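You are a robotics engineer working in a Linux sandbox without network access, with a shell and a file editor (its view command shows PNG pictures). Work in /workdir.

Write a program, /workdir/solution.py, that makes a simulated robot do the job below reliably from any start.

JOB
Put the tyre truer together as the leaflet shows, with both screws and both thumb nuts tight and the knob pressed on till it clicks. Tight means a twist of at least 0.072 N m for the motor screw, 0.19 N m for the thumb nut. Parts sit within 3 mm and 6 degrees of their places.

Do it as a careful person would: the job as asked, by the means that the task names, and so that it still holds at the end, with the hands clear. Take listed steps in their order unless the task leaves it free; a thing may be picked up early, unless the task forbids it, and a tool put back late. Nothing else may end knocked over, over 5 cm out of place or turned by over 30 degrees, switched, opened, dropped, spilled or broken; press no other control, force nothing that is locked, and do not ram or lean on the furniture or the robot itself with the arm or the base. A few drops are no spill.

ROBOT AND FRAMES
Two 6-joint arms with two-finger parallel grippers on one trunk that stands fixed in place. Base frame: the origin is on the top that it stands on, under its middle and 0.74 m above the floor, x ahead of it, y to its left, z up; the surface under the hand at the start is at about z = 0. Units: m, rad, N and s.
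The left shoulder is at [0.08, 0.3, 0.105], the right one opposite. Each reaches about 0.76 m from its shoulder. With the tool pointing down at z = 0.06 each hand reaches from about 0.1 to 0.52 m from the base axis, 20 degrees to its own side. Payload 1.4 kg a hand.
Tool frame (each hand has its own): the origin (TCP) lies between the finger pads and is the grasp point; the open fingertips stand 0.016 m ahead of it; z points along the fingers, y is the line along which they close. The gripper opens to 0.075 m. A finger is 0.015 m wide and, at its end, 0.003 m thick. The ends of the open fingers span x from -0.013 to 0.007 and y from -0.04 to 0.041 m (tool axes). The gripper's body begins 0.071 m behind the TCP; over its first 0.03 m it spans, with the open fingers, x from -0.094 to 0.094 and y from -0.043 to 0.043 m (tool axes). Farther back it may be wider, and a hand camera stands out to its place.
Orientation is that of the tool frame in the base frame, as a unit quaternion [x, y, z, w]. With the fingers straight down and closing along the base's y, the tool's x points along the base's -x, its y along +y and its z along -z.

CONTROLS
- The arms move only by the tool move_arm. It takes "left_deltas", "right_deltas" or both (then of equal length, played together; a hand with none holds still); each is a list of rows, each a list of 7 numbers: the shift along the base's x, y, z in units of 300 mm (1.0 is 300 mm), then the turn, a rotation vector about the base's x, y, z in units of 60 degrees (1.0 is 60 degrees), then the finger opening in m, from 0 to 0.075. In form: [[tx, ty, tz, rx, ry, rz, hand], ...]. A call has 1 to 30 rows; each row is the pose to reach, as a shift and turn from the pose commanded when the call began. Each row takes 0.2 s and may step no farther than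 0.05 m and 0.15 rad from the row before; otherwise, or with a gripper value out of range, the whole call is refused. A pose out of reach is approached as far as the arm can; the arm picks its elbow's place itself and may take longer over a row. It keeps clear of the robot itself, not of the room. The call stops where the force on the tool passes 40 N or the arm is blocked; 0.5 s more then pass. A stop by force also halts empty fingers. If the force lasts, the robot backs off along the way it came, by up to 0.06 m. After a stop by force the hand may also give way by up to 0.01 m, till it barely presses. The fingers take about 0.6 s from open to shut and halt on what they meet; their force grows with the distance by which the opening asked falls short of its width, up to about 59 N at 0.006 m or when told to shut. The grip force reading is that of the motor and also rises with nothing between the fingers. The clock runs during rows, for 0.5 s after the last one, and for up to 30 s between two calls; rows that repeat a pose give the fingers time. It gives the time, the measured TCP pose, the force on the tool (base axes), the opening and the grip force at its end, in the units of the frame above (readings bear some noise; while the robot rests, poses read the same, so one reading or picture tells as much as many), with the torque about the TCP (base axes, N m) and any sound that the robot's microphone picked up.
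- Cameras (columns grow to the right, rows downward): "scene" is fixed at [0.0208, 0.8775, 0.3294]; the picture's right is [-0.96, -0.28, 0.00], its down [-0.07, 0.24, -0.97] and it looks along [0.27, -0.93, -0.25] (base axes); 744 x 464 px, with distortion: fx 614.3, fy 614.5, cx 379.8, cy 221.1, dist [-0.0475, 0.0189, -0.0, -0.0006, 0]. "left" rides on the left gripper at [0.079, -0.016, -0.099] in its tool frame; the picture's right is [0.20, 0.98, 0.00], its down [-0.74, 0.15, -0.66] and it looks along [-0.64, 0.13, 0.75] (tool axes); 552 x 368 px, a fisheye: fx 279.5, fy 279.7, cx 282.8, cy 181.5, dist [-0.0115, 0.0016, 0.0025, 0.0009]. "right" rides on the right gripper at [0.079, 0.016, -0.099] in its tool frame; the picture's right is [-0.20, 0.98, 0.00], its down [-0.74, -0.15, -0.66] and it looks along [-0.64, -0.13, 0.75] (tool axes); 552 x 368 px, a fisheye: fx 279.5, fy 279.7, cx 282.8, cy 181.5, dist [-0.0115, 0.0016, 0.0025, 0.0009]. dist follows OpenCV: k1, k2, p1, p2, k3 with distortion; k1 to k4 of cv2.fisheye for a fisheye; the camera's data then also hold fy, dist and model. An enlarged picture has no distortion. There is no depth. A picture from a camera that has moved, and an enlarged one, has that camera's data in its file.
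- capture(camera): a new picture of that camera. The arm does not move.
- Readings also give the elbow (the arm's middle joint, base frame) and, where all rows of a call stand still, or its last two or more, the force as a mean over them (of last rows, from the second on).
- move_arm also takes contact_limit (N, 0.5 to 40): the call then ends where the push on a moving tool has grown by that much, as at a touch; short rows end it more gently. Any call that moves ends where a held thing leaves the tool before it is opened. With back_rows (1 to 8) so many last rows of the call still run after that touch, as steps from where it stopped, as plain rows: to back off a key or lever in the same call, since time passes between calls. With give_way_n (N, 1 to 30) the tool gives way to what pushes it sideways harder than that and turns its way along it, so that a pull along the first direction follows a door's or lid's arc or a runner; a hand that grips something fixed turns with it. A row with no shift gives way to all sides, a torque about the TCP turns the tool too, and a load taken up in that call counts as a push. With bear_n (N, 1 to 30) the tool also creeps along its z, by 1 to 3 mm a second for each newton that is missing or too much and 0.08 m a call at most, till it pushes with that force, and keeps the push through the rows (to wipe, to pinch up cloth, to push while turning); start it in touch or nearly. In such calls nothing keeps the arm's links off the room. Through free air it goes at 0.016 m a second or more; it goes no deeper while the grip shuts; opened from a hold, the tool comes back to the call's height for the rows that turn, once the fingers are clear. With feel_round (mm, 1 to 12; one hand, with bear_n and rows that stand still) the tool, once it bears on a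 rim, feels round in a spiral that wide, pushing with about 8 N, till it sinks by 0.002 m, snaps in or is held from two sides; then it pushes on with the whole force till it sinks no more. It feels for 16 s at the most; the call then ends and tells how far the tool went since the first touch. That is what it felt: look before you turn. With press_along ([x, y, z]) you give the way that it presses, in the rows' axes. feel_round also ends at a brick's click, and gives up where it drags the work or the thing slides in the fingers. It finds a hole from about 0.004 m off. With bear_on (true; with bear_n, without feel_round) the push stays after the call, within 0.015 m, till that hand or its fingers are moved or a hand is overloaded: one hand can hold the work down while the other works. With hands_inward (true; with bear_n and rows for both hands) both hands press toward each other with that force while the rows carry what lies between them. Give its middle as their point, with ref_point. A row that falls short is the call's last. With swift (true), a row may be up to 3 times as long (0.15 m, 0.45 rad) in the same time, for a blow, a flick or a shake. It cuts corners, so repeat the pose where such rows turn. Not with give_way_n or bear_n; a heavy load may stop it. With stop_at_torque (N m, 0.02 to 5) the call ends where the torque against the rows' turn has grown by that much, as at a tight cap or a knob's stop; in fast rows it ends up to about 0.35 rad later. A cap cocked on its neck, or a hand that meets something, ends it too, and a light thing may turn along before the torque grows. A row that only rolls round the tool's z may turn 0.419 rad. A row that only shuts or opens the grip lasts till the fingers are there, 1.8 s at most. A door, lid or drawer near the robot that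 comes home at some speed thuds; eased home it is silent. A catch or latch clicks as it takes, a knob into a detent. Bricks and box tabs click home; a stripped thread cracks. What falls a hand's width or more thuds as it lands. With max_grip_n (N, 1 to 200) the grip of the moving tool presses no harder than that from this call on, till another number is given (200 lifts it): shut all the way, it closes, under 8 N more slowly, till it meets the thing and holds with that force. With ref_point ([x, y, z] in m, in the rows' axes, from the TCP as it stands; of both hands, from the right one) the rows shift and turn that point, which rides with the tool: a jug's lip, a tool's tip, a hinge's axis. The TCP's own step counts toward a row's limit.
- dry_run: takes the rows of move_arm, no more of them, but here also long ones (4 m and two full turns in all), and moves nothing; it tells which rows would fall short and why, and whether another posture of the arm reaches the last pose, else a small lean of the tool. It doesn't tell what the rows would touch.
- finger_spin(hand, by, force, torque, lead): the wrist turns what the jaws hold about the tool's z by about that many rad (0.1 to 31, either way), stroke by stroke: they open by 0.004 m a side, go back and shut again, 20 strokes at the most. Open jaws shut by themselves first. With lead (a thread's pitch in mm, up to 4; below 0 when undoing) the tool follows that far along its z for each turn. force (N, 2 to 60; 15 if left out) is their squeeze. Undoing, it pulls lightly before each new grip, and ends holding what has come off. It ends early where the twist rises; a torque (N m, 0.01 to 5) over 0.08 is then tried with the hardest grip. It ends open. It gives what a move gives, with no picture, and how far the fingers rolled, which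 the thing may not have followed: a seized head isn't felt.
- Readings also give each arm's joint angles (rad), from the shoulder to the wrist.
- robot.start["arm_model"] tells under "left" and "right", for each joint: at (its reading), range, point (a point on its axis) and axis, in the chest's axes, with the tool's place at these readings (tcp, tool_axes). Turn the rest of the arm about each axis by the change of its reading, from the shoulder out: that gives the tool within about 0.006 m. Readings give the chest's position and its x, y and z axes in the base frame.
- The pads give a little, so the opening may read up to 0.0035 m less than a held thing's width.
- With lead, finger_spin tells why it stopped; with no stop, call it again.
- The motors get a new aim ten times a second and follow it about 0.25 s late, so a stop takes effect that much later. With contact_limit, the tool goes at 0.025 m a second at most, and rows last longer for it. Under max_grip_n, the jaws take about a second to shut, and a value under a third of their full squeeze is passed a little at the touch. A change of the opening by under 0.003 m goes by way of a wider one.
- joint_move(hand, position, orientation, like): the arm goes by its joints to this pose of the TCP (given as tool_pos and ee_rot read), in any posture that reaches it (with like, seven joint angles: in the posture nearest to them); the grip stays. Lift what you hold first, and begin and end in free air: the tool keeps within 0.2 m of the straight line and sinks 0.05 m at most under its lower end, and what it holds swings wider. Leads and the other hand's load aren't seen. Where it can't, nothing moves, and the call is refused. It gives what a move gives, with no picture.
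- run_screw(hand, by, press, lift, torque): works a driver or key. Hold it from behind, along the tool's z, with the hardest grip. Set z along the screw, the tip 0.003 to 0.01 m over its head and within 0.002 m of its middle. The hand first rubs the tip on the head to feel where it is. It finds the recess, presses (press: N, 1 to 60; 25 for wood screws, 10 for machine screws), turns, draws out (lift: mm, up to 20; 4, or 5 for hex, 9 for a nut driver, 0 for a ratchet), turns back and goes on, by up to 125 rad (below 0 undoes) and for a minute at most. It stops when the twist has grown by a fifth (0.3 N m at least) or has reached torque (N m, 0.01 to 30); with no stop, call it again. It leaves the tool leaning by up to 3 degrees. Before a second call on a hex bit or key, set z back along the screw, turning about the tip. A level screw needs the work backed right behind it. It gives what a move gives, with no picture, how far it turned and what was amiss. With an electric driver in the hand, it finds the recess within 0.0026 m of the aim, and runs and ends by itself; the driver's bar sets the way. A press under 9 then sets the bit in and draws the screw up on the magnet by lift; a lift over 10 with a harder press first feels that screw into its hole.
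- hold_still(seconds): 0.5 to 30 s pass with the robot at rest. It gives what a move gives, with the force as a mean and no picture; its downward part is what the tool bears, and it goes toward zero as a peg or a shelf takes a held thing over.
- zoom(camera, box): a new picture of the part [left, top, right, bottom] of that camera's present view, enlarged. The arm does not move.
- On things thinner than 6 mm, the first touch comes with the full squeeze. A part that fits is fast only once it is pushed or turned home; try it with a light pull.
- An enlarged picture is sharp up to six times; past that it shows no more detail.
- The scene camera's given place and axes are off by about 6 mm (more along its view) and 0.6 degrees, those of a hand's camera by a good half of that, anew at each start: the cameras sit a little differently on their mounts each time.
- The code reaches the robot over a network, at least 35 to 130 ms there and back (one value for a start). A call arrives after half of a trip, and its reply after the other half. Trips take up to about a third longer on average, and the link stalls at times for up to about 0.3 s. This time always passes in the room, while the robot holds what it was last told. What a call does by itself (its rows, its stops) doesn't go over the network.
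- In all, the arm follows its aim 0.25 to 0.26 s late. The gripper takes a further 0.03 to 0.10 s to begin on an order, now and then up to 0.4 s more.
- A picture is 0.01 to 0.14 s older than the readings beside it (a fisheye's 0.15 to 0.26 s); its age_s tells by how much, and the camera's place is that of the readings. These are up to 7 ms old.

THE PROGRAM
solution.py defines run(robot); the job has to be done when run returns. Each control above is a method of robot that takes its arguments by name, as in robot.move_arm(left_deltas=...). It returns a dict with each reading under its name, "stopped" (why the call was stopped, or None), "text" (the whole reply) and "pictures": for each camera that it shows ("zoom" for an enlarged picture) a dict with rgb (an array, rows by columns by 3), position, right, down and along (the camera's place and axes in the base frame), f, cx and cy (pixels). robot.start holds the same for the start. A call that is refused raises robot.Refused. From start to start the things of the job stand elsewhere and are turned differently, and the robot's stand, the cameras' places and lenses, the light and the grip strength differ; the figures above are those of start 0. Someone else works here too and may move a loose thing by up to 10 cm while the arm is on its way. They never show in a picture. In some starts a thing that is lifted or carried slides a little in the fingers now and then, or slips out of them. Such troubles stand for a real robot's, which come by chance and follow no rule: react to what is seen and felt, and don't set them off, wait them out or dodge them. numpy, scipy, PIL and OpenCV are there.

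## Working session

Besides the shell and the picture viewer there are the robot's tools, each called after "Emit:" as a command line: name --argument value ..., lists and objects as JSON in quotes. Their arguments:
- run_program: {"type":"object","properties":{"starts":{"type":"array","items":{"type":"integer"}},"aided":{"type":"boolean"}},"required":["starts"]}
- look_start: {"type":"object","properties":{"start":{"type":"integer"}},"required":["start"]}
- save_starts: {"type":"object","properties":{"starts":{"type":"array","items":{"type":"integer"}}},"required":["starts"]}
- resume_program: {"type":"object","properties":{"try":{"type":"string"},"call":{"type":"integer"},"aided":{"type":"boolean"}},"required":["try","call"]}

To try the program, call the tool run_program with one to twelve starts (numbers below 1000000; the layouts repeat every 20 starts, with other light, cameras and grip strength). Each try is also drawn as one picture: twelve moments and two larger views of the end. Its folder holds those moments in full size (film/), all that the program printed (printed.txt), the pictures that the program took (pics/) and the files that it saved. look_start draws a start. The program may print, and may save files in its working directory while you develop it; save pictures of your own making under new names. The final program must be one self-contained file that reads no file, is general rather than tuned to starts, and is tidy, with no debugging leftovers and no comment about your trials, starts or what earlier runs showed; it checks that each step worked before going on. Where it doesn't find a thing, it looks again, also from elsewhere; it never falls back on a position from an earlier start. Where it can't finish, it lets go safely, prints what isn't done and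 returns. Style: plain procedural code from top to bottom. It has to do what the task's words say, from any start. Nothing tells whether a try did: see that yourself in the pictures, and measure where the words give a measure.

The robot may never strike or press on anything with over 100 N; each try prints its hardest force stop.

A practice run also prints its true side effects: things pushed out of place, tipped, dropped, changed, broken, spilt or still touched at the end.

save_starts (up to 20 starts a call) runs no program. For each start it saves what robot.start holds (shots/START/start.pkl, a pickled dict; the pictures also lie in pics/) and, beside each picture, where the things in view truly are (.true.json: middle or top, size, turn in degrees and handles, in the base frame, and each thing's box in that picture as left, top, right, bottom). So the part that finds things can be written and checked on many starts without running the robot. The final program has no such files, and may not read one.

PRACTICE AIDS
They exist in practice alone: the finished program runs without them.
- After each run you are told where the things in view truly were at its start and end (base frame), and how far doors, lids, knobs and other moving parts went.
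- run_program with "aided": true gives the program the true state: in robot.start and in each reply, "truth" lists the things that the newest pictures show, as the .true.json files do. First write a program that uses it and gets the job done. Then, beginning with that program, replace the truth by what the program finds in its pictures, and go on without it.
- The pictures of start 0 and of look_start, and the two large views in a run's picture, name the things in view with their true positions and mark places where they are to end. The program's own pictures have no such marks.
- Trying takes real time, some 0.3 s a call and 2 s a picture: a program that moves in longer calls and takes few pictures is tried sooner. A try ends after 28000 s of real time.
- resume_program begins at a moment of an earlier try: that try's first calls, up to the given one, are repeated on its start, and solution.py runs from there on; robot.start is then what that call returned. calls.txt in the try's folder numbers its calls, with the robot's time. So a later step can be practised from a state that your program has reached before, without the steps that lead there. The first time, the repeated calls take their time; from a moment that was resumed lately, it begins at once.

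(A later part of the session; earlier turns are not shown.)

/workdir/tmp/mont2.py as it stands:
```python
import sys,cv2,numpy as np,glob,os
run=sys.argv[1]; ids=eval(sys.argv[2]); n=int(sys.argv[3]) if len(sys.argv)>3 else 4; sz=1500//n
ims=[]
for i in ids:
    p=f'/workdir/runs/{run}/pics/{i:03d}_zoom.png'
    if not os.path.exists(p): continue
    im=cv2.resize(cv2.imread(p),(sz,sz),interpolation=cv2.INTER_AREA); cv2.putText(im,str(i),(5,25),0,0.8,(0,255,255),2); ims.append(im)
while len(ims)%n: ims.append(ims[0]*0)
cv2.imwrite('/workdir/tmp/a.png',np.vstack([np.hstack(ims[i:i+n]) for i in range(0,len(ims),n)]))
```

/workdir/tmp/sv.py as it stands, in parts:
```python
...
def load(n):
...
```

Emit:
run_program --starts '[121,125,126,129,130,131,132,133,134,135,136,148]'

```text
start 121: the program ran to its end; ended at 1445 s after 795 calls; force stops 0; side effects: none; picture: runs/051_start121/film.png
truly, at the start (base frame, m): truer motor middle [0.424, 0.092, 0.027], turned -116.0 degrees; wheel spindle middle [0.434, -0.346, 0.021], turned 173.0 degrees; spindle clamp middle [0.434, -0.229, 0.016], turned -99.0 degrees; abrasive block middle [0.218, -0.372, 0.025], turned -63.0 degrees; motor screw middle [0.26, 0.244, 0.014], turned 44.0 degrees; thumb nut middle [0.206, -0.012, 0.013], turned 77.0 degrees; thumb nut middle [0.343, -0.348, 0.013], turned 126.0 degrees; speed knob middle [0.167, -0.086, 0.014], turned -151.0 degrees; stubby screwdriver middle [0.339, 0.221, 0.054], turned 76.0 degrees; truer bed middle [0.328, -0.075, 0.043], turned -90.0 degrees; truer work board middle [0.32, -0.075, 0.02], turned -90.0 degrees; truer leaflet middle [0.592, -0.075, 0.133], turned -90.0 degrees
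truly, at the end (base frame, m): truer motor middle [0.36, -0.109, 0.043], turned -89.0 degrees; wheel spindle middle [0.316, -0.076, 0.048], turned -90.0 degrees; spindle clamp middle [0.321, -0.076, 0.063], turned -90.0 degrees; abrasive block middle [0.292, -0.076, 0.041], turned -90.0 degrees; motor screw middle [0.379, -0.133, 0.023], turned 103.0 degrees; motor screw middle [0.379, -0.093, 0.023], turned 69.0 degrees; thumb nut middle [0.326, -0.05, 0.08], turned -159.0 degrees; thumb nut middle [0.326, -0.102, 0.08], turned 21.0 degrees; speed knob middle [0.366, -0.019, 0.05], turned 150.0 degrees; stubby screwdriver middle [0.337, 0.221, 0.054], turned 23.0 degrees; truer bed middle [0.327, -0.076, 0.043], turned -90.0 degrees; truer work board middle [0.32, -0.075, 0.02], turned -90.0 degrees; red tape gun middle [0.149, 0.742, 0.029], turned 2.0 degrees
The screw is tight at about 0.23 N m.
The screw is tight at about 0.21 N m.
The nut is tight at about 0.34 N m.
The nut is tight at about 0.45 N m.

start 125: the program ran to its end; ended at 1469 s after 790 calls; force stops 0; side effects: none; picture: runs/051_start125/film.png
truly, at the start (base frame, m): truer motor middle [0.351, 0.213, 0.027], turned -170.0 degrees; wheel spindle middle [0.157, 0.045, 0.021], turned -106.0 degrees; spindle clamp middle [0.26, -0.216, 0.016], turned -117.0 degrees; abrasive block middle [0.427, -0.088, 0.025], turned -121.0 degrees; motor screw middle [0.438, 0.043, 0.014], turned -66.0 degrees; motor screw middle [0.262, 0.401, 0.014], turned 30.0 degrees; thumb nut middle [0.429, 0.19, 0.013], turned 155.0 degrees; thumb nut middle [0.167, -0.186, 0.013], turned 144.0 degrees; speed knob middle [0.406, 0.327, 0.014], turned -104.0 degrees; stubby screwdriver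 middle [0.339, 0.371, 0.054], turned 76.0 degrees; truer bed middle [0.328, 0.075, 0.043], turned -90.0 degrees; truer work board middle [0.32, 0.075, 0.02], turned -90.0 degrees; truer leaflet middle [0.592, 0.075, 0.133], turned -90.0 degrees
truly, at the end (base frame, m): truer motor middle [0.361, 0.04, 0.043], turned -94.0 degrees; wheel spindle middle [0.319, 0.077, 0.048], turned -95.0 degrees; spindle clamp middle [0.324, 0.076, 0.063], turned -95.0 degrees; abrasive block middle [0.295, 0.08, 0.041], turned -95.0 degrees; motor screw middle [0.377, 0.014, 0.023], turned 54.0 degrees; motor screw middle [0.381, 0.054, 0.023], turned -157.0 degrees; thumb nut middle [0.332, 0.102, 0.08], turned 150.0 degrees; thumb nut middle [0.327, 0.05, 0.08], turned -179.0 degrees; speed knob middle [0.374, 0.13, 0.05], turned 131.0 degrees; stubby screwdriver middle [0.338, 0.371, 0.054], turned 23.0 degrees; truer work board middle [0.32, 0.075, 0.02], turned -90.0 degrees; truer bed middle [0.33, 0.076, 0.043], turned -95.0 degrees
The screw is tight at about 0.16 N m.
The screw is tight at about 0.21 N m.
Setback with the nut: the arm was stopped on its way.
The nut is tight at about 0.30 N m.
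The nut is tight at about 0.43 N m.

start 126: the program ran to its end; ended at 1549 s after 861 calls; force stops 0; side effects: none; picture: runs/051_start126/film.png
truly, at the start (base frame, m): truer motor middle [0.382, 0.135, 0.027], turned 170.0 degrees; wheel spindle middle [0.351, -0.231, 0.021], turned -71.0 degrees; spindle clamp middle [0.238, -0.261, 0.016], turned -119.0 degrees; abrasive block middle [0.453, -0.337, 0.025], turned 27.0 degrees; motor screw middle [0.482, 0.163, 0.014], turned -66.0 degrees; motor screw middle [0.262, 0.047, 0.014], turned -97.0 degrees; thumb nut middle [0.493, -0.211, 0.013], turned -19.0 degrees; thumb nut middle [0.399, -0.436, 0.013], turned -116.0 degrees; speed knob middle [0.197, 0.135, 0.011], turned -101.0 degrees; stubby screwdriver middle [0.389, 0.271, 0.054], turned 76.0 degrees; truer bed middle [0.378, -0.025, 0.043], turned -90.0 degrees; truer work board middle [0.37, -0.025, 0.02], turned -90.0 degrees; truer leaflet middle [0.648, -0.012, 0.133], turned -91.0 degrees
truly, at the end (base frame, m): truer motor middle [0.41, -0.058, 0.043], turned -90.0 degrees; wheel spindle middle [0.367, -0.024, 0.048], turned -91.0 degrees; spindle clamp middle [0.371, -0.024, 0.063], turned -91.0 degrees; abrasive block middle [0.342, -0.024, 0.041], turned -91.0 degrees; motor screw middle [0.428, -0.083, 0.023], turned 102.0 degrees; motor screw middle [0.429, -0.043, 0.023], turned -4.0 degrees; thumb nut middle [0.376, -0.05, 0.08], turned 138.0 degrees; thumb nut middle [0.377, 0.002, 0.08], turned 54.0 degrees; speed knob middle [0.417, 0.033, 0.05], turned 106.0 degrees; stubby screwdriver middle [0.387, 0.271, 0.054], turned 23.0 degrees; red tape gun middle [0.199, 0.792, 0.029], turned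 2.0 degrees; truer bed middle [0.377, -0.024, 0.043], turned -91.0 degrees; truer work board middle [0.37, -0.025, 0.02], turned -90.0 degrees
The screw is tight at about 0.11 N m.
The screw is tight at about 0.26 N m.
The nut is tight at about 0.27 N m.
The nut is tight at about 0.36 N m.
Setback with the block: the block slipped in the fingers.

start 129: the program ran to its end; ended at 1492 s after 783 calls; force stops 0; side effects: none; picture: runs/051_start129/film.png
truly, at the start (base frame, m): truer motor middle [0.416, 0.141, 0.027], turned 16.0 degrees; wheel spindle middle [0.17, -0.156, 0.021], turned 57.0 degrees; spindle clamp middle [0.359, -0.443, 0.016], turned 22.0 degrees; abrasive block middle [0.376, -0.363, 0.025], turned 168.0 degrees; motor screw middle [0.425, -0.067, 0.014], turned -137.0 degrees; motor screw middle [0.227, -0.024, 0.014], turned -71.0 degrees; thumb nut middle [0.192, -0.02, 0.013], turned -106.0 degrees; thumb nut middle [0.18, -0.329, 0.013], turned -86.0 degrees; speed knob middle [0.2, 0.148, 0.014], turned -17.0 degrees; stubby screwdriver middle [0.339, 0.221, 0.054], turned 76.0 degrees; truer bed middle [0.328, -0.075, 0.043], turned -90.0 degrees; truer work board middle [0.32, -0.075, 0.02], turned -90.0 degrees; truer leaflet middle [0.592, -0.075, 0.133], turned -90.0 degrees
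truly, at the end (base frame, m): truer motor middle [0.361, -0.108, 0.043], turned -88.0 degrees; wheel spindle middle [0.316, -0.075, 0.048], turned -89.0 degrees; spindle clamp middle [0.321, -0.075, 0.063], turned -89.0 degrees; abrasive block middle [0.292, -0.076, 0.041], turned -89.0 degrees; motor screw middle [0.38, -0.092, 0.023], turned -135.0 degrees; motor screw middle [0.38, -0.132, 0.023], turned 152.0 degrees; thumb nut middle [0.326, -0.049, 0.08], turned 160.0 degrees; thumb nut middle [0.327, -0.101, 0.08], turned 109.0 degrees; speed knob middle [0.366, -0.017, 0.05], turned 44.0 degrees; stubby screwdriver middle [0.337, 0.221, 0.054], turned 23.0 degrees; truer bed middle [0.327, -0.075, 0.043], turned -89.0 degrees; truer work board middle [0.32, -0.075, 0.02], turned -90.0 degrees; red tape gun middle [0.149, 0.742, 0.029], turned 2.0 degrees
The screw is tight at about 0.19 N m.
The screw is tight at about 0.23 N m.
The nut is tight at about 0.39 N m.
The nut is tight at about 0.26 N m.

start 130: the program ran to its end; ended at 1456 s after 802 calls; force stops 0; side effects: none; picture: runs/051_start130/film.png
truly, at the start (base frame, m): truer motor middle [0.421, 0.266, 0.027], turned 174.0 degrees; wheel spindle middle [0.138, -0.076, 0.016], turned 25.0 degrees; spindle clamp middle [0.274, -0.36, 0.016], turned 123.0 degrees; abrasive block middle [0.425, -0.261, 0.025], turned -147.0 degrees; motor screw middle [0.473, -0.062, 0.014], turned -179.0 degrees; motor screw middle [0.327, 0.224, 0.014], turned -11.0 degrees; thumb nut middle [0.236, -0.223, 0.013], turned -114.0 degrees; thumb nut middle [0.202, -0.157, 0.013], turned 103.0 degrees; speed knob middle [0.349, 0.178, 0.014], turned -90.0 degrees; stubby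 screwdriver middle [0.339, 0.321, 0.054], turned 76.0 degrees; truer bed middle [0.328, 0.025, 0.043], turned -90.0 degrees; truer work board middle [0.32, 0.025, 0.02], turned -90.0 degrees; truer leaflet middle [0.592, 0.025, 0.133], turned -90.0 degrees
truly, at the end (base frame, m): truer motor middle [0.361, -0.008, 0.043], turned -89.0 degrees; wheel spindle middle [0.318, 0.026, 0.048], turned -90.0 degrees; spindle clamp middle [0.323, 0.026, 0.063], turned -90.0 degrees; abrasive block middle [0.293, 0.026, 0.041], turned -90.0 degrees; motor screw middle [0.381, -0.032, 0.023], turned 165.0 degrees; motor screw middle [0.381, 0.008, 0.023], turned 127.0 degrees; thumb nut middle [0.328, 0.0, 0.08], turned -88.0 degrees; thumb nut middle [0.328, 0.052, 0.08], turned 103.0 degrees; speed knob middle [0.368, 0.083, 0.05], turned 179.0 degrees; stubby screwdriver middle [0.337, 0.321, 0.054], turned 23.0 degrees; truer work board middle [0.32, 0.025, 0.02], turned -90.0 degrees; truer bed middle [0.329, 0.026, 0.043], turned -90.0 degrees
The screw is tight at about 0.24 N m.
The screw is tight at about 0.13 N m.
Setback with the clamp: the clamp is not where it was.
The nut is tight at about 0.32 N m.
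The nut is tight at about 0.35 N m.

start 131: the program ran to its end; ended at 1642 s after 933 calls; force stops 0; side effects: none; picture: runs/051_start131/film.png
truly, at the start (base frame, m): truer motor middle [0.402, 0.222, 0.027], turned -4.0 degrees; wheel spindle middle [0.383, -0.226, 0.021], turned -46.0 degrees; spindle clamp middle [0.285, -0.253, 0.016], turned -63.0 degrees; abrasive block middle [0.506, -0.254, 0.025], turned -76.0 degrees; motor screw middle [0.386, 0.269, 0.014], turned -155.0 degrees; thumb nut middle [0.395, -0.334, 0.013], turned 95.0 degrees; thumb nut middle [0.262, 0.071, 0.013], turned 165.0 degrees; speed knob middle [0.244, 0.151, 0.014], turned 46.0 degrees; stubby screwdriver middle [0.389, 0.371, 0.054], turned 76.0 degrees; truer bed middle [0.378, 0.075, 0.043], turned -90.0 degrees; truer work board middle [0.37, 0.075, 0.02], turned -90.0 degrees; truer leaflet middle [0.647, 0.06, 0.133], turned -89.0 degrees
truly, at the end (base frame, m): truer motor middle [0.411, 0.042, 0.043], turned -91.0 degrees; wheel spindle middle [0.368, 0.076, 0.048], turned 89.0 degrees; spindle clamp middle [0.372, 0.076, 0.063], turned -91.0 degrees; abrasive block middle [0.343, 0.076, 0.041], turned -91.0 degrees; motor screw middle [0.429, 0.017, 0.023], turned -118.0 degrees; thumb nut middle [0.377, 0.05, 0.08], turned 107.0 degrees; thumb nut middle [0.378, 0.102, 0.08], turned 153.0 degrees; speed knob middle [0.419, 0.132, 0.05], turned -46.0 degrees; stubby screwdriver middle [0.388, 0.371, 0.054], turned 23.0 degrees; truer work board middle [0.37, 0.075, 0.02], turned -90.0 degrees; truer bed middle [0.378, 0.076, 0.043], turned -91.0 degrees
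The screw is tight at about 0.16 N m.
The screw is tight at about 0.15 N m.
Setback with the spindle: the spindle is not where it was.
Setback with the nut: the nut is not where it was.
The nut is tight at about 0.30 N m.
The nut is tight at about 0.46 N m.

start 132: the program ran to its end; ended at 1448 s after 752 calls; force stops 0; side effects: none; picture: runs/051_start132/film.png
truly, at the start (base frame, m): truer motor middle [0.222, 0.071, 0.027], turned -136.0 degrees; wheel spindle middle [0.485, -0.228, 0.021], turned 104.0 degrees; spindle clamp middle [0.211, -0.165, 0.013], turned -170.0 degrees; abrasive block middle [0.396, -0.403, 0.025], turned -173.0 degrees; motor screw middle [0.318, 0.256, 0.014], turned -86.0 degrees; motor screw middle [0.474, 0.174, 0.014], turned 98.0 degrees; thumb nut middle [0.228, -0.263, 0.013], turned 111.0 degrees; thumb nut middle [0.26, -0.065, 0.013], turned -118.0 degrees; speed knob middle [0.322, 0.185, 0.014], turned 127.0 degrees; stubby screwdriver middle [0.389, 0.271, 0.054], turned 76.0 degrees; truer bed middle [0.378, -0.025, 0.043], turned -90.0 degrees; truer work board middle [0.37, -0.025, 0.02], turned -90.0 degrees; truer leaflet middle [0.642, -0.025, 0.133], turned -90.0 degrees
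truly, at the end (base frame, m): truer motor middle [0.409, -0.058, 0.043], turned -89.0 degrees; wheel spindle middle [0.366, -0.024, 0.048], turned 90.0 degrees; spindle clamp middle [0.37, -0.025, 0.063], turned -91.0 degrees; abrasive block middle [0.341, -0.024, 0.041], turned -90.0 degrees; motor screw middle [0.428, -0.043, 0.023], turned 57.0 degrees; motor screw middle [0.428, -0.083, 0.023], turned -93.0 degrees; thumb nut middle [0.376, 0.001, 0.08], turned 96.0 degrees; thumb nut middle [0.375, -0.051, 0.08], turned 6.0 degrees; speed knob middle [0.416, 0.032, 0.05], turned -69.0 degrees; stubby screwdriver middle [0.387, 0.271, 0.054], turned 23.0 degrees; red tape gun middle [0.199, 0.792, 0.029], turned 2.0 degrees; truer bed middle [0.377, -0.025, 0.043], turned -90.0 degrees; truer work board middle [0.37, -0.025, 0.02], turned -90.0 degrees
The screw is tight at about 0.22 N m.
The screw is tight at about 0.18 N m.
The nut is tight at about 0.38 N m.
The nut is tight at about 0.34 N m.

start 133: the program ran to its end; ended at 1637 s after 914 calls; force stops 0; side effects: none; picture: runs/051_start133/film.png
truly, at the start (base frame, m): truer motor middle [0.217, 0.25, 0.027], turned 30.0 degrees; wheel spindle middle [0.25, -0.383, 0.021], turned -92.0 degrees; spindle clamp middle [0.259, -0.245, 0.016], turned -90.0 degrees; abrasive block middle [0.324, -0.492, 0.025], turned -129.0 degrees; motor screw middle [0.464, 0.111, 0.014], turned -5.0 degrees; thumb nut middle [0.347, -0.405, 0.013], turned 49.0 degrees; thumb nut middle [0.146, 0.028, 0.009], turned -41.0 degrees; speed knob middle [0.165, -0.148, 0.014], turned 84.0 degrees; stubby screwdriver middle [0.339, 0.221, 0.054], turned 76.0 degrees; truer bed middle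 [0.328, -0.075, 0.043], turned -90.0 degrees; truer work board middle [0.32, -0.075, 0.02], turned -90.0 degrees; truer leaflet middle [0.595, -0.101, 0.133], turned -91.0 degrees
truly, at the end (base frame, m): truer motor middle [0.355, -0.111, 0.043], turned -91.0 degrees; wheel spindle middle [0.313, -0.075, 0.048], turned -92.0 degrees; spindle clamp middle [0.317, -0.076, 0.063], turned -92.0 degrees; abrasive block middle [0.288, -0.075, 0.041], turned -92.0 degrees; motor screw middle [0.373, -0.136, 0.023], turned -86.0 degrees; motor screw middle [0.375, -0.096, 0.023], turned -72.0 degrees; thumb nut middle [0.324, -0.05, 0.08], turned -147.0 degrees; thumb nut middle [0.322, -0.102, 0.08], turned 146.0 degrees; speed knob middle [0.365, -0.021, 0.05], turned 7.0 degrees; stubby screwdriver middle [0.337, 0.221, 0.054], turned 22.0 degrees; truer bed middle [0.324, -0.076, 0.043], turned -92.0 degrees; truer work board middle [0.32, -0.075, 0.02], turned -90.0 degrees; red tape gun middle [0.149, 0.742, 0.029], turned 2.0 degrees
The screw is tight at about 0.18 N m.
The screw is tight at about 0.17 N m.
The nut is tight at about 0.26 N m.
Setback with the nut: the nut has met something on its way in.
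The nut is tight at about 0.32 N m.

start 134: the program ran to its end; ended at 1469 s after 805 calls; force stops 0; side effects: none; picture: runs/051_start134/film.png
truly, at the start (base frame, m): truer motor middle [0.333, 0.23, 0.027], turned -101.0 degrees; wheel spindle middle [0.34, -0.14, 0.021], turned 178.0 degrees; spindle clamp middle [0.258, -0.318, 0.016], turned 84.0 degrees; abrasive block middle [0.404, -0.368, 0.025], turned 43.0 degrees; motor screw middle [0.298, 0.156, 0.014], turned -111.0 degrees; motor screw middle [0.242, 0.065, 0.014], turned 114.0 degrees; thumb nut middle [0.286, -0.257, 0.013], turned 5.0 degrees; thumb nut middle [0.115, 0.058, 0.007], turned -11.0 degrees; speed knob middle [0.416, 0.306, 0.014], turned -177.0 degrees; stubby screwdriver middle [0.339, 0.321, 0.054], turned 76.0 degrees; truer bed middle [0.328, 0.025, 0.043], turned -90.0 degrees; truer work board middle [0.32, 0.025, 0.02], turned -90.0 degrees; truer leaflet middle [0.592, 0.025, 0.133], turned -90.0 degrees
truly, at the end (base frame, m): truer motor middle [0.359, -0.009, 0.043], turned -91.0 degrees; wheel spindle middle [0.317, 0.026, 0.048], turned 87.0 degrees; spindle clamp middle [0.322, 0.026, 0.063], turned -93.0 degrees; abrasive block middle [0.292, 0.027, 0.041], turned -93.0 degrees; motor screw middle [0.379, 0.005, 0.023], turned -129.0 degrees; motor screw middle [0.377, -0.035, 0.023], turned -165.0 degrees; thumb nut middle [0.328, 0.052, 0.08], turned 1.0 degrees; thumb nut middle [0.326, 0.0, 0.08], turned -7.0 degrees; speed knob middle [0.369, 0.081, 0.05], turned 45.0 degrees; stubby screwdriver middle [0.337, 0.321, 0.054], turned 23.0 degrees; truer work board middle [0.32, 0.025, 0.02], turned -90.0 degrees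; truer bed middle [0.328, 0.026, 0.043], turned -93.0 degrees
The screw is tight at about 0.22 N m.
The screw is tight at about 0.24 N m.
The nut is tight at about 0.31 N m.
The nut is tight at about 0.34 N m.
Setback with the block: the block slipped in the fingers.

start 135: the program ran to its end; ended at 1649 s after 963 calls; force stops 0; side effects: none; picture: runs/051_start135/film.png
truly, at the start (base frame, m): truer motor middle [0.291, 0.284, 0.027], turned -133.0 degrees; wheel spindle middle [0.383, -0.402, 0.021], turned 74.0 degrees; spindle clamp middle [0.261, -0.036, 0.016], turned -119.0 degrees; abrasive block middle [0.353, -0.306, 0.025], turned 159.0 degrees; motor screw middle [0.241, -0.197, 0.014], turned 30.0 degrees; motor screw middle [0.225, 0.244, 0.014], turned -161.0 degrees; thumb nut middle [0.465, -0.281, 0.013], turned -169.0 degrees; thumb nut middle [0.342, -0.159, 0.013], turned 92.0 degrees; speed knob middle [0.496, 0.221, 0.014], turned 13.0 degrees; stubby screwdriver middle [0.389, 0.271, 0.054], turned 76.0 degrees; truer bed middle [0.378, -0.025, 0.043], turned -90.0 degrees; truer work board middle [0.37, -0.025, 0.02], turned -90.0 degrees; truer leaflet middle [0.642, -0.025, 0.133], turned -90.0 degrees
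truly, at the end (base frame, m): truer motor middle [0.404, -0.062, 0.043], turned -91.0 degrees; wheel spindle middle [0.362, -0.026, 0.048], turned 87.0 degrees; spindle clamp middle [0.367, -0.026, 0.063], turned -93.0 degrees; abrasive block middle [0.337, -0.025, 0.041], turned -92.0 degrees; motor screw middle [0.422, -0.087, 0.023], turned -11.0 degrees; motor screw middle [0.424, -0.047, 0.023], turned 7.0 degrees; thumb nut middle [0.373, 0.0, 0.08], turned -173.0 degrees; thumb nut middle [0.371, -0.052, 0.08], turned 76.0 degrees; speed knob middle [0.414, 0.029, 0.05], turned 25.0 degrees; stubby screwdriver middle [0.387, 0.272, 0.054], turned 23.0 degrees; red tape gun middle [0.199, 0.792, 0.029], turned 2.0 degrees; truer bed middle [0.373, -0.026, 0.043], turned -93.0 degrees; truer work board middle [0.37, -0.024, 0.02], turned -90.0 degrees
Setback with the screw: the screw is not where it was.
The screw is tight at about 0.19 N m.
The screw is tight at about 0.20 N m.
The nut is tight at about 0.42 N m.
The nut is tight at about 0.43 N m.

start 136: the program ran to its end; ended at 1393 s after 768 calls; force stops 0; side effects: none; picture: runs/051_start136/film.png
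truly, at the start (base frame, m): truer motor middle [0.2, 0.018, 0.027], turned -78.0 degrees; wheel spindle middle [0.47, -0.225, 0.021], turned 143.0 degrees; spindle clamp middle [0.19, -0.109, 0.01], turned -87.0 degrees; abrasive block middle [0.455, -0.333, 0.025], turned 53.0 degrees; motor screw middle [0.307, 0.241, 0.014], turned -106.0 degrees; motor screw middle [0.515, -0.077, 0.014], turned -119.0 degrees; thumb nut middle [0.249, -0.319, 0.013], turned 46.0 degrees; thumb nut middle [0.28, -0.246, 0.013], turned -170.0 degrees; speed knob middle [0.45, 0.208, 0.014], turned 12.0 degrees; stubby screwdriver middle [0.389, 0.221, 0.054], turned 76.0 degrees; truer bed middle [0.378, -0.075, 0.043], turned -90.0 degrees; truer work board middle [0.37, -0.075, 0.02], turned -90.0 degrees; truer leaflet middle [0.642, -0.075, 0.133], turned -90.0 degrees
truly, at the end (base frame, m): truer motor middle [0.41, -0.108, 0.043], turned -88.0 degrees; wheel spindle middle [0.366, -0.075, 0.048], turned 90.0 degrees; spindle clamp middle [0.371, -0.075, 0.063], turned -90.0 degrees; abrasive block middle [0.341, -0.075, 0.041], turned -90.0 degrees; motor screw middle [0.429, -0.092, 0.023], turned 162.0 degrees; motor screw middle [0.429, -0.132, 0.023], turned -166.0 degrees; thumb nut middle [0.376, -0.049, 0.08], turned 24.0 degrees; thumb nut middle [0.376, -0.101, 0.08], turned -66.0 degrees; speed knob middle [0.416, -0.017, 0.05], turned 162.0 degrees; stubby screwdriver middle [0.387, 0.221, 0.054], turned 23.0 degrees; truer bed middle [0.377, -0.075, 0.043], turned -90.0 degrees; truer work board middle [0.37, -0.075, 0.02], turned -90.0 degrees; red tape gun middle [0.199, 0.742, 0.029], turned 2.0 degrees
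The screw is tight at about 0.17 N m.
The screw is tight at about 0.24 N m.
The nut is tight at about 0.37 N m.
The nut is tight at about 0.45 N m.

start 148: the program ran to its end; ended at 2507 s after 1452 calls; force stops 0; side effects: none; picture: runs/051_start148/film.png
truly, at the start (base frame, m): truer motor middle [0.223, 0.22, 0.027], turned 156.0 degrees; wheel spindle middle [0.477, -0.19, 0.021], turned -152.0 degrees; spindle clamp middle [0.37, -0.215, 0.016], turned 60.0 degrees; abrasive block middle [0.463, -0.326, 0.025], turned 2.0 degrees; motor screw middle [0.319, 0.348, 0.014], turned 174.0 degrees; motor screw middle [0.255, 0.137, 0.014], turned -104.0 degrees; thumb nut middle [0.197, -0.175, 0.009], turned 122.0 degrees; thumb nut middle [0.219, 0.048, 0.013], turned -61.0 degrees; speed knob middle [0.255, 0.34, 0.014], turned -112.0 degrees; stubby screwdriver middle [0.389, 0.321, 0.054], turned 76.0 degrees; truer bed middle [0.378, 0.025, 0.043], turned -90.0 degrees; truer work board middle [0.37, 0.025, 0.02], turned -90.0 degrees; truer leaflet middle [0.642, 0.025, 0.133], turned -90.0 degrees
truly, at the end (base frame, m): truer motor middle [0.412, -0.007, 0.043], turned -89.0 degrees; wheel spindle middle [0.369, 0.026, 0.048], turned 90.0 degrees; spindle clamp middle [0.372, 0.027, 0.063], turned -90.0 degrees; abrasive block middle [0.463, -0.326, 0.025], turned 2.0 degrees; motor screw middle [0.431, -0.032, 0.023], turned 143.0 degrees; motor screw middle [0.431, 0.008, 0.023], turned -178.0 degrees; thumb nut middle [0.369, 0.005, 0.082], turned -134.0 degrees; thumb nut middle [0.378, 0.052, 0.08], turned -121.0 degrees; speed knob middle [0.418, 0.083, 0.05], turned 113.0 degrees; stubby screwdriver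 middle [0.388, 0.321, 0.054], turned 23.0 degrees; truer work board middle [0.37, 0.025, 0.02], turned -90.0 degrees; truer bed middle [0.379, 0.026, 0.043], turned -90.0 degrees; red tape gun middle [0.199, 0.842, 0.029], turned 2.0 degrees
The screw is tight at about 0.20 N m.
The screw is tight at about 0.17 N m.
Setback with the spindle: the spindle is not where it was.
The nut is tight at about 0.43 N m.
Setback with the nut: the nut is not on its pins.
Setback with the nut: the nut is not on its pins.
Setback with the nut: a nut was not found.
Setback with the nut: a nut was not found.
Setback with the nut: a nut was not found.
Setback with the nut: a nut was not found.
Not done: nut, block (a nut was not found).
```

```bash
cd /workdir; python - <<'E'
import json,glob,os
for r in ('148','133'):
    fs=sorted(glob.glob(f'runs/051_start{r}/pics/*_zoom.json'),key=lambda f:int(os.path.basename(f).split('_')[0]))
    calls=[l.split() for l in open(f'runs/051_start{r}/calls.txt')]
    z=[c for c in calls if c[3]=='zoom']; print(r,len(z),len(fs))
    print([(int(os.path.basename(f).split('_')[0]),int(c[0])) for f,c in zip(fs,z) if json.load(open(f))['f']>600 and int(c[0])>560])
E
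```

```text
148 684 684
[(639, 586), (644, 591), (647, 594), (650, 597), (660, 607), (665, 612), (668, 615), (671, 618), (674, 621), (678, 624), (684, 630), (687, 633), (690, 636), (697, 643), (701, 647), (706, 652), (709, 655), (712, 658), (715, 661), (718, 664), (724, 670), (728, 673), (731, 676), (738, 683), (745, 690), (750, 695), (755, 700), (761, 705), (766, 710), (771, 715), (776, 720), (782, 725), (787, 730), (792, 735), (797, 740), (803, 745), (808, 750), (825, 767), (830, 772), (833, 775), (836, 778), (839, 781), (842, 784), (846, 788), (852, 794), (856, 797), (859, 800), (862, 803), (865, 806), (868, 809), (871, 812), (874, 815), (877, 818), (884, 825), (938, 878)]
133 419 419
[(616, 564), (622, 569), (627, 574), (632, 579), (638, 584), (643, 589), (648, 594), (686, 631), (691, 636), (705, 650), (710, 655), (713, 658), (716, 661), (720, 665), (727, 671), (730, 674), (733, 677), (736, 680), (739, 683), (742, 686), (745, 689), (748, 692), (751, 695), (754, 698), (757, 701), (760, 704), (818, 761), (824, 766), (827, 769), (830, 772), (836, 778), (839, 781), (842, 784), (849, 791), (856, 798), (861, 803), (869, 810), (874, 815), (879, 820), (884, 825), (889, 830), (895, 835), (900, 840), (905, 845), (910, 850), (915, 855), (920, 860), (973, 912)]
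```

```bash
cd /workdir; python tmp/mont2.py 051_start148 '[825,830,833,836,839,842,846,852,856,859,862,865,868,871,874,877,884,938]' 5; cp tmp/a.png tmp/b.png; python tmp/mont2.py 051_start133 '[686,691,705,710,713,716,720,727,730,733,736,739,742,745,748,751,754,757,760,818]' 5
```

```text
(no output)
```

View /workdir/tmp/b.png

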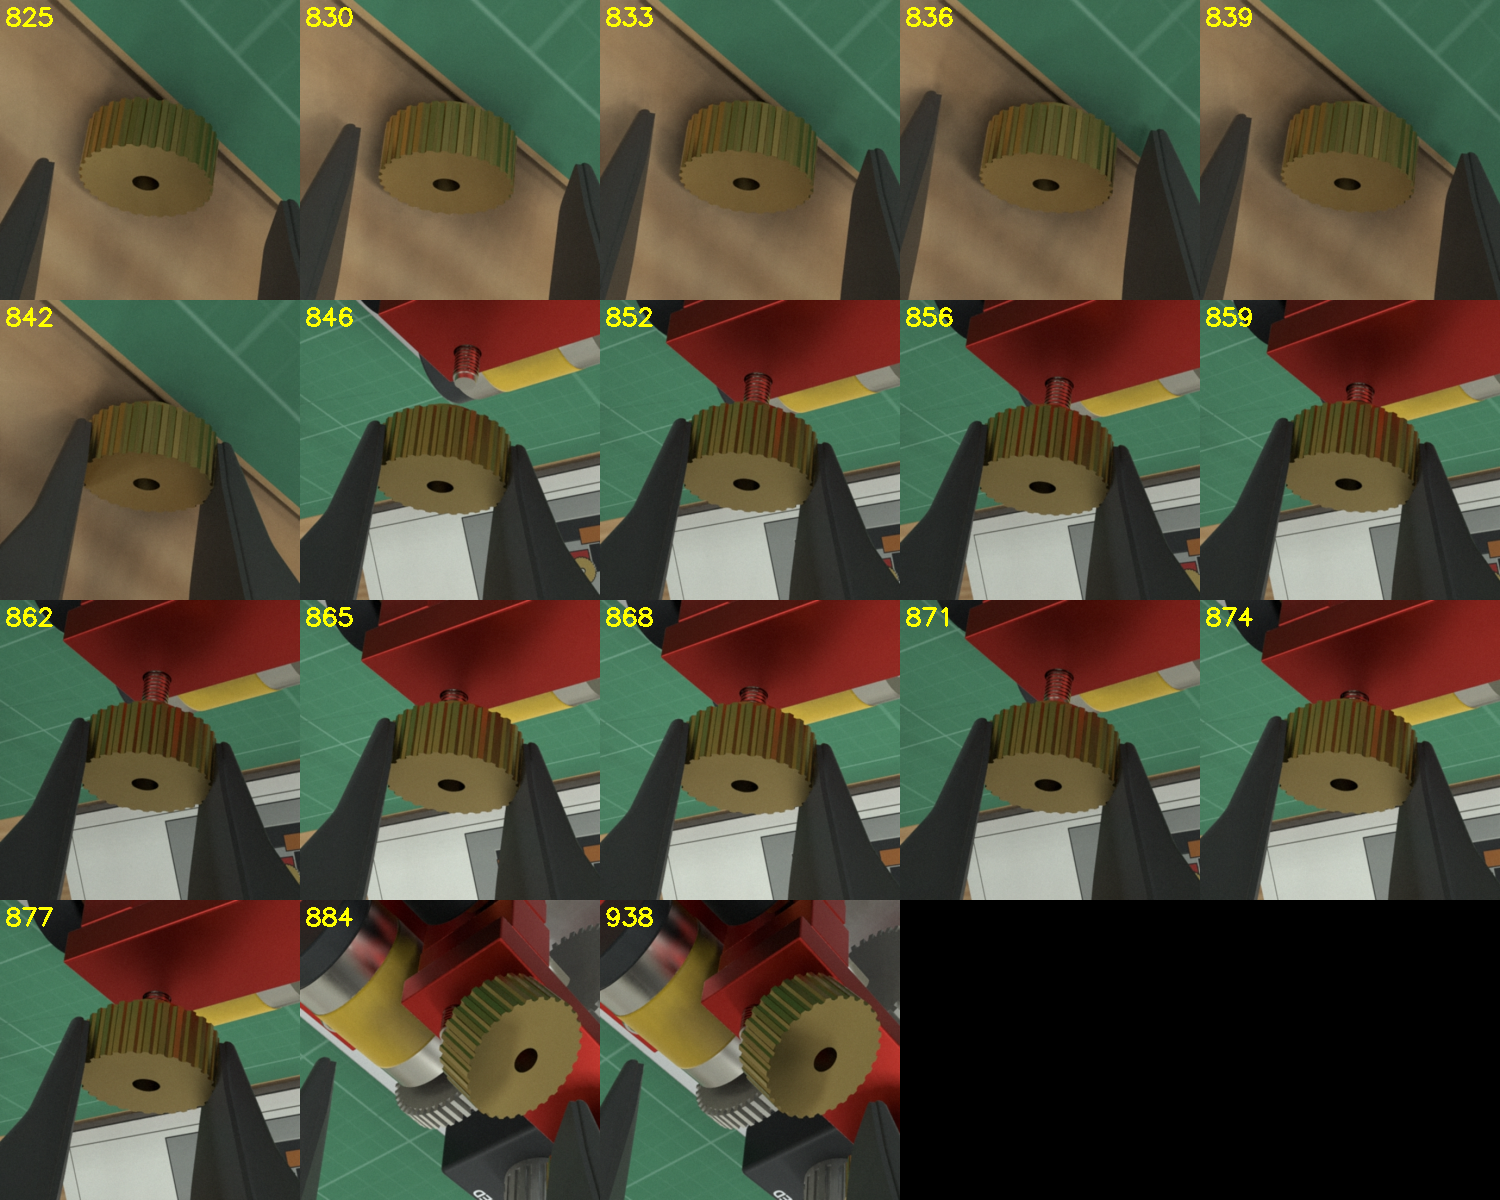

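View /workdir/tmp/a.png

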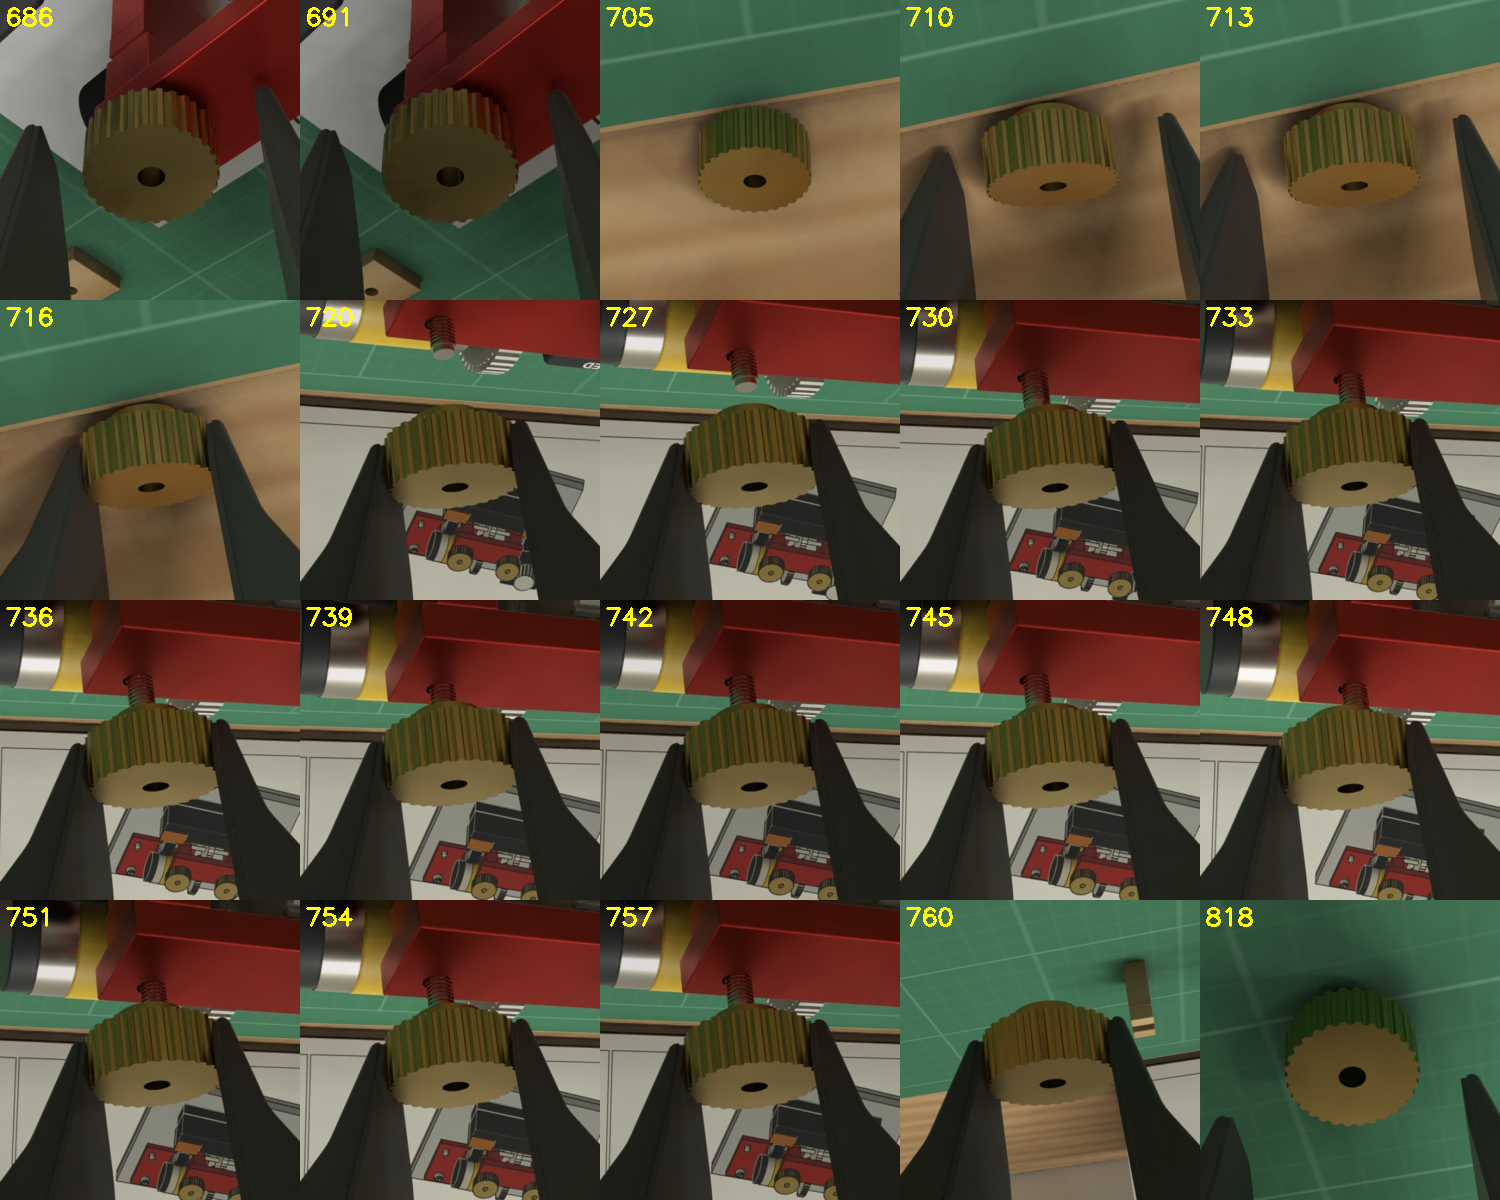

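```bash
cd /workdir/tmp; cat > ins9.py <<'E'
import glob,re,collections,numpy as np
LE=(0, 0.15, -0.15, 0.3, -0.3, 0.45, 0.6)
S=collections.defaultdict(list)
for f in sorted(glob.glob('/workdir/runs/03[369]_*/log.txt')+glob.glob('/workdir/runs/04[012]_*/log.txt')):
    cur=None
    for l in open(f,errors='ignore'):
        m=re.search(r'PLAN (\w+) (\w+) (\d+) stage (False|\[)',l)
        if m:
            cur=None
            if m.group(4)=='False':
                k,i=m.group(1),int(m.group(3)); lean=LE[i%7] if k!='spindle' else (9 if i==0 else LE[(i-1)%7])
                cur=dict(n=0,tr='',run=f.split('/')[-2]); S[k,lean].append(cur)
        elif cur is not None:
            if re.search(r'\s try \d',l): cur['n']+=1
            if 'TROUBLE' in l:
                if cur['n']: cur['tr']=l.split('TROUBLE')[1].strip()
                cur=None
            elif 'CHECKPOINT' in l: cur=None
for k in sorted(S):
    L=[c for c in S[k] if c['n']]
    if L: print(k,len(L),'mean tries %.1f max %d'%(np.mean([c['n'] for c in L]),max(c['n'] for c in L)),[(c['run'][-8:],c['n'],c['tr'][4:30]) for c in L if c['tr'] or c['n']>7])
E
python ins9.py; for s in 28 48 68 88 33 53 73; do for f in ../runs/0[34]*_start$s/log.txt; do echo $f $(grep -a "PLAN nut" $f | cut -d' ' -f3-7 | tr '\n' ';'); done; done
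```

```text
('block', 0) 13 mean tries 1.2 max 2 []
('block', 0.15) 9 mean tries 1.0 max 1 []
('block', 0.3) 2 mean tries 1.0 max 1 []
('clamp', -0.3) 2 mean tries 1.0 max 1 []
('clamp', 0) 3 mean tries 1.0 max 1 []
('clamp', 0.15) 11 mean tries 1.2 max 2 []
('clamp', 0.3) 8 mean tries 1.2 max 3 []
('knob', -0.15) 1 mean tries 1.0 max 1 []
('knob', 0) 20 mean tries 1.1 max 2 []
('knob', 0.15) 3 mean tries 1.0 max 1 []
('motor', 0) 3 mean tries 1.0 max 1 []
('motor', 0.15) 20 mean tries 1.0 max 1 []
('motor', 0.3) 1 mean tries 1.0 max 1 []
('nut', -0.3) 4 mean tries 1.8 max 3 []
('nut', -0.15) 12 mean tries 1.8 max 5 []
('nut', 0) 15 mean tries 1.3 max 3 []
('nut', 0.15) 11 mean tries 1.0 max 1 []
('nut', 0.3) 5 mean tries 1.6 max 2 []
('nut', 0.6) 1 mean tries 1.0 max 1 []
('screw', -0.3) 13 mean tries 1.2 max 2 []
('screw', -0.15) 7 mean tries 1.0 max 1 []
('screw', 0) 19 mean tries 1.3 max 5 []
('screw', 0.15) 8 mean tries 1.1 max 2 []
('screw', 0.3) 1 mean tries 1.0 max 1 []
('spindle', 9) 25 mean tries 1.0 max 1 []
../runs/033_start28/log.txt nut left 0 0.0 0.2;nut right 4 0.1 0.6;
../runs/035_start28/log.txt
../runs/039_start48/log.txt nut left 0 0.0 0.3;nut right 4 0.7 0.6;
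../runs/041_start68/log.txt nut left 1 stage False;nut right 3 stage False;nut right 4 stage False;
../runs/042_start88/log.txt nut left 1 stage False;nut right 3 stage False;nut right 4 stage False;
../runs/036_start33/log.txt nut right 1 0.1 0.2;nut right 6 1.2 0.8;
../runs/039_start53/log.txt nut right 1 0.1 0.2;nut right 6 1.3 0.8;
../runs/041_start73/log.txt nut right 1 stage False;nut right 6 stage False;
```

```bash
cd /workdir; ls runs/051_start148/pics | awk -F_ '$1>=815 && $1<=856' | grep png | tr '\n' ' '; python tmp/mont2.py 051_start148 '[824,825,845,846,851,852]' 3; sed -n 756,812p runs/051_start148/calls.txt | tr '\n' ';'
```

```text
824_zoom.png 825_zoom.png 827_zoom.png 829_zoom.png 830_zoom.png 832_zoom.png 833_zoom.png 835_zoom.png 836_zoom.png 838_zoom.png 839_zoom.png 841_zoom.png 842_zoom.png 845_zoom.png 846_zoom.png 848_zoom.png 850_zoom.png 851_zoom.png 852_zoom.png 855_zoom.png 856_zoom.png 756 1355.5 s move_arm;757 1356.3 s move_arm;758 1357.2 s move_arm;759 1358.0 s move_arm;760 1358.9 s move_arm;761 1359.8 s move_arm;762 1361.1 s move_arm;763 1363.4 s move_arm;764 1370.2 s move_arm;765 1371.6 s move_arm;766 1371.8 s zoom;767 1372.0 s zoom;768 1375.8 s move_arm;769 1375.9 s zoom;770 1379.2 s move_arm;771 1379.4 s zoom;772 1379.6 s zoom;773 1383.1 s move_arm;774 1383.2 s zoom;775 1383.4 s zoom;776 1386.9 s move_arm;777 1387.0 s zoom;778 1387.2 s zoom;779 1390.7 s move_arm;780 1390.9 s zoom;781 1391.0 s zoom;782 1392.9 s move_arm;783 1393.1 s zoom;784 1393.2 s zoom;785 1400.0 s move_arm;786 1400.8 s move_arm;787 1401.0 s zoom;788 1401.2 s zoom;789 1404.2 s move_arm;790 1404.3 s zoom;791 1407.3 s move_arm;792 1407.4 s zoom;793 1407.6 s zoom;794 1407.8 s zoom;795 1410.9 s move_arm;796 1411.1 s zoom;797 1411.2 s zoom;798 1414.5 s move_arm;799 1414.6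 s zoom;800 1414.8 s zoom;801 1418.0 s move_arm;802 1418.1 s zoom;803 1418.3 s zoom;804 1421.5 s move_arm;805 1421.7 s zoom;806 1421.8 s zoom;807 1425.1 s move_arm;808 1425.2 s zoom;809 1425.4 s zoom;810 1428.6 s move_arm;811 1428.7 s zoom;812 1428.9 s zoom;
```

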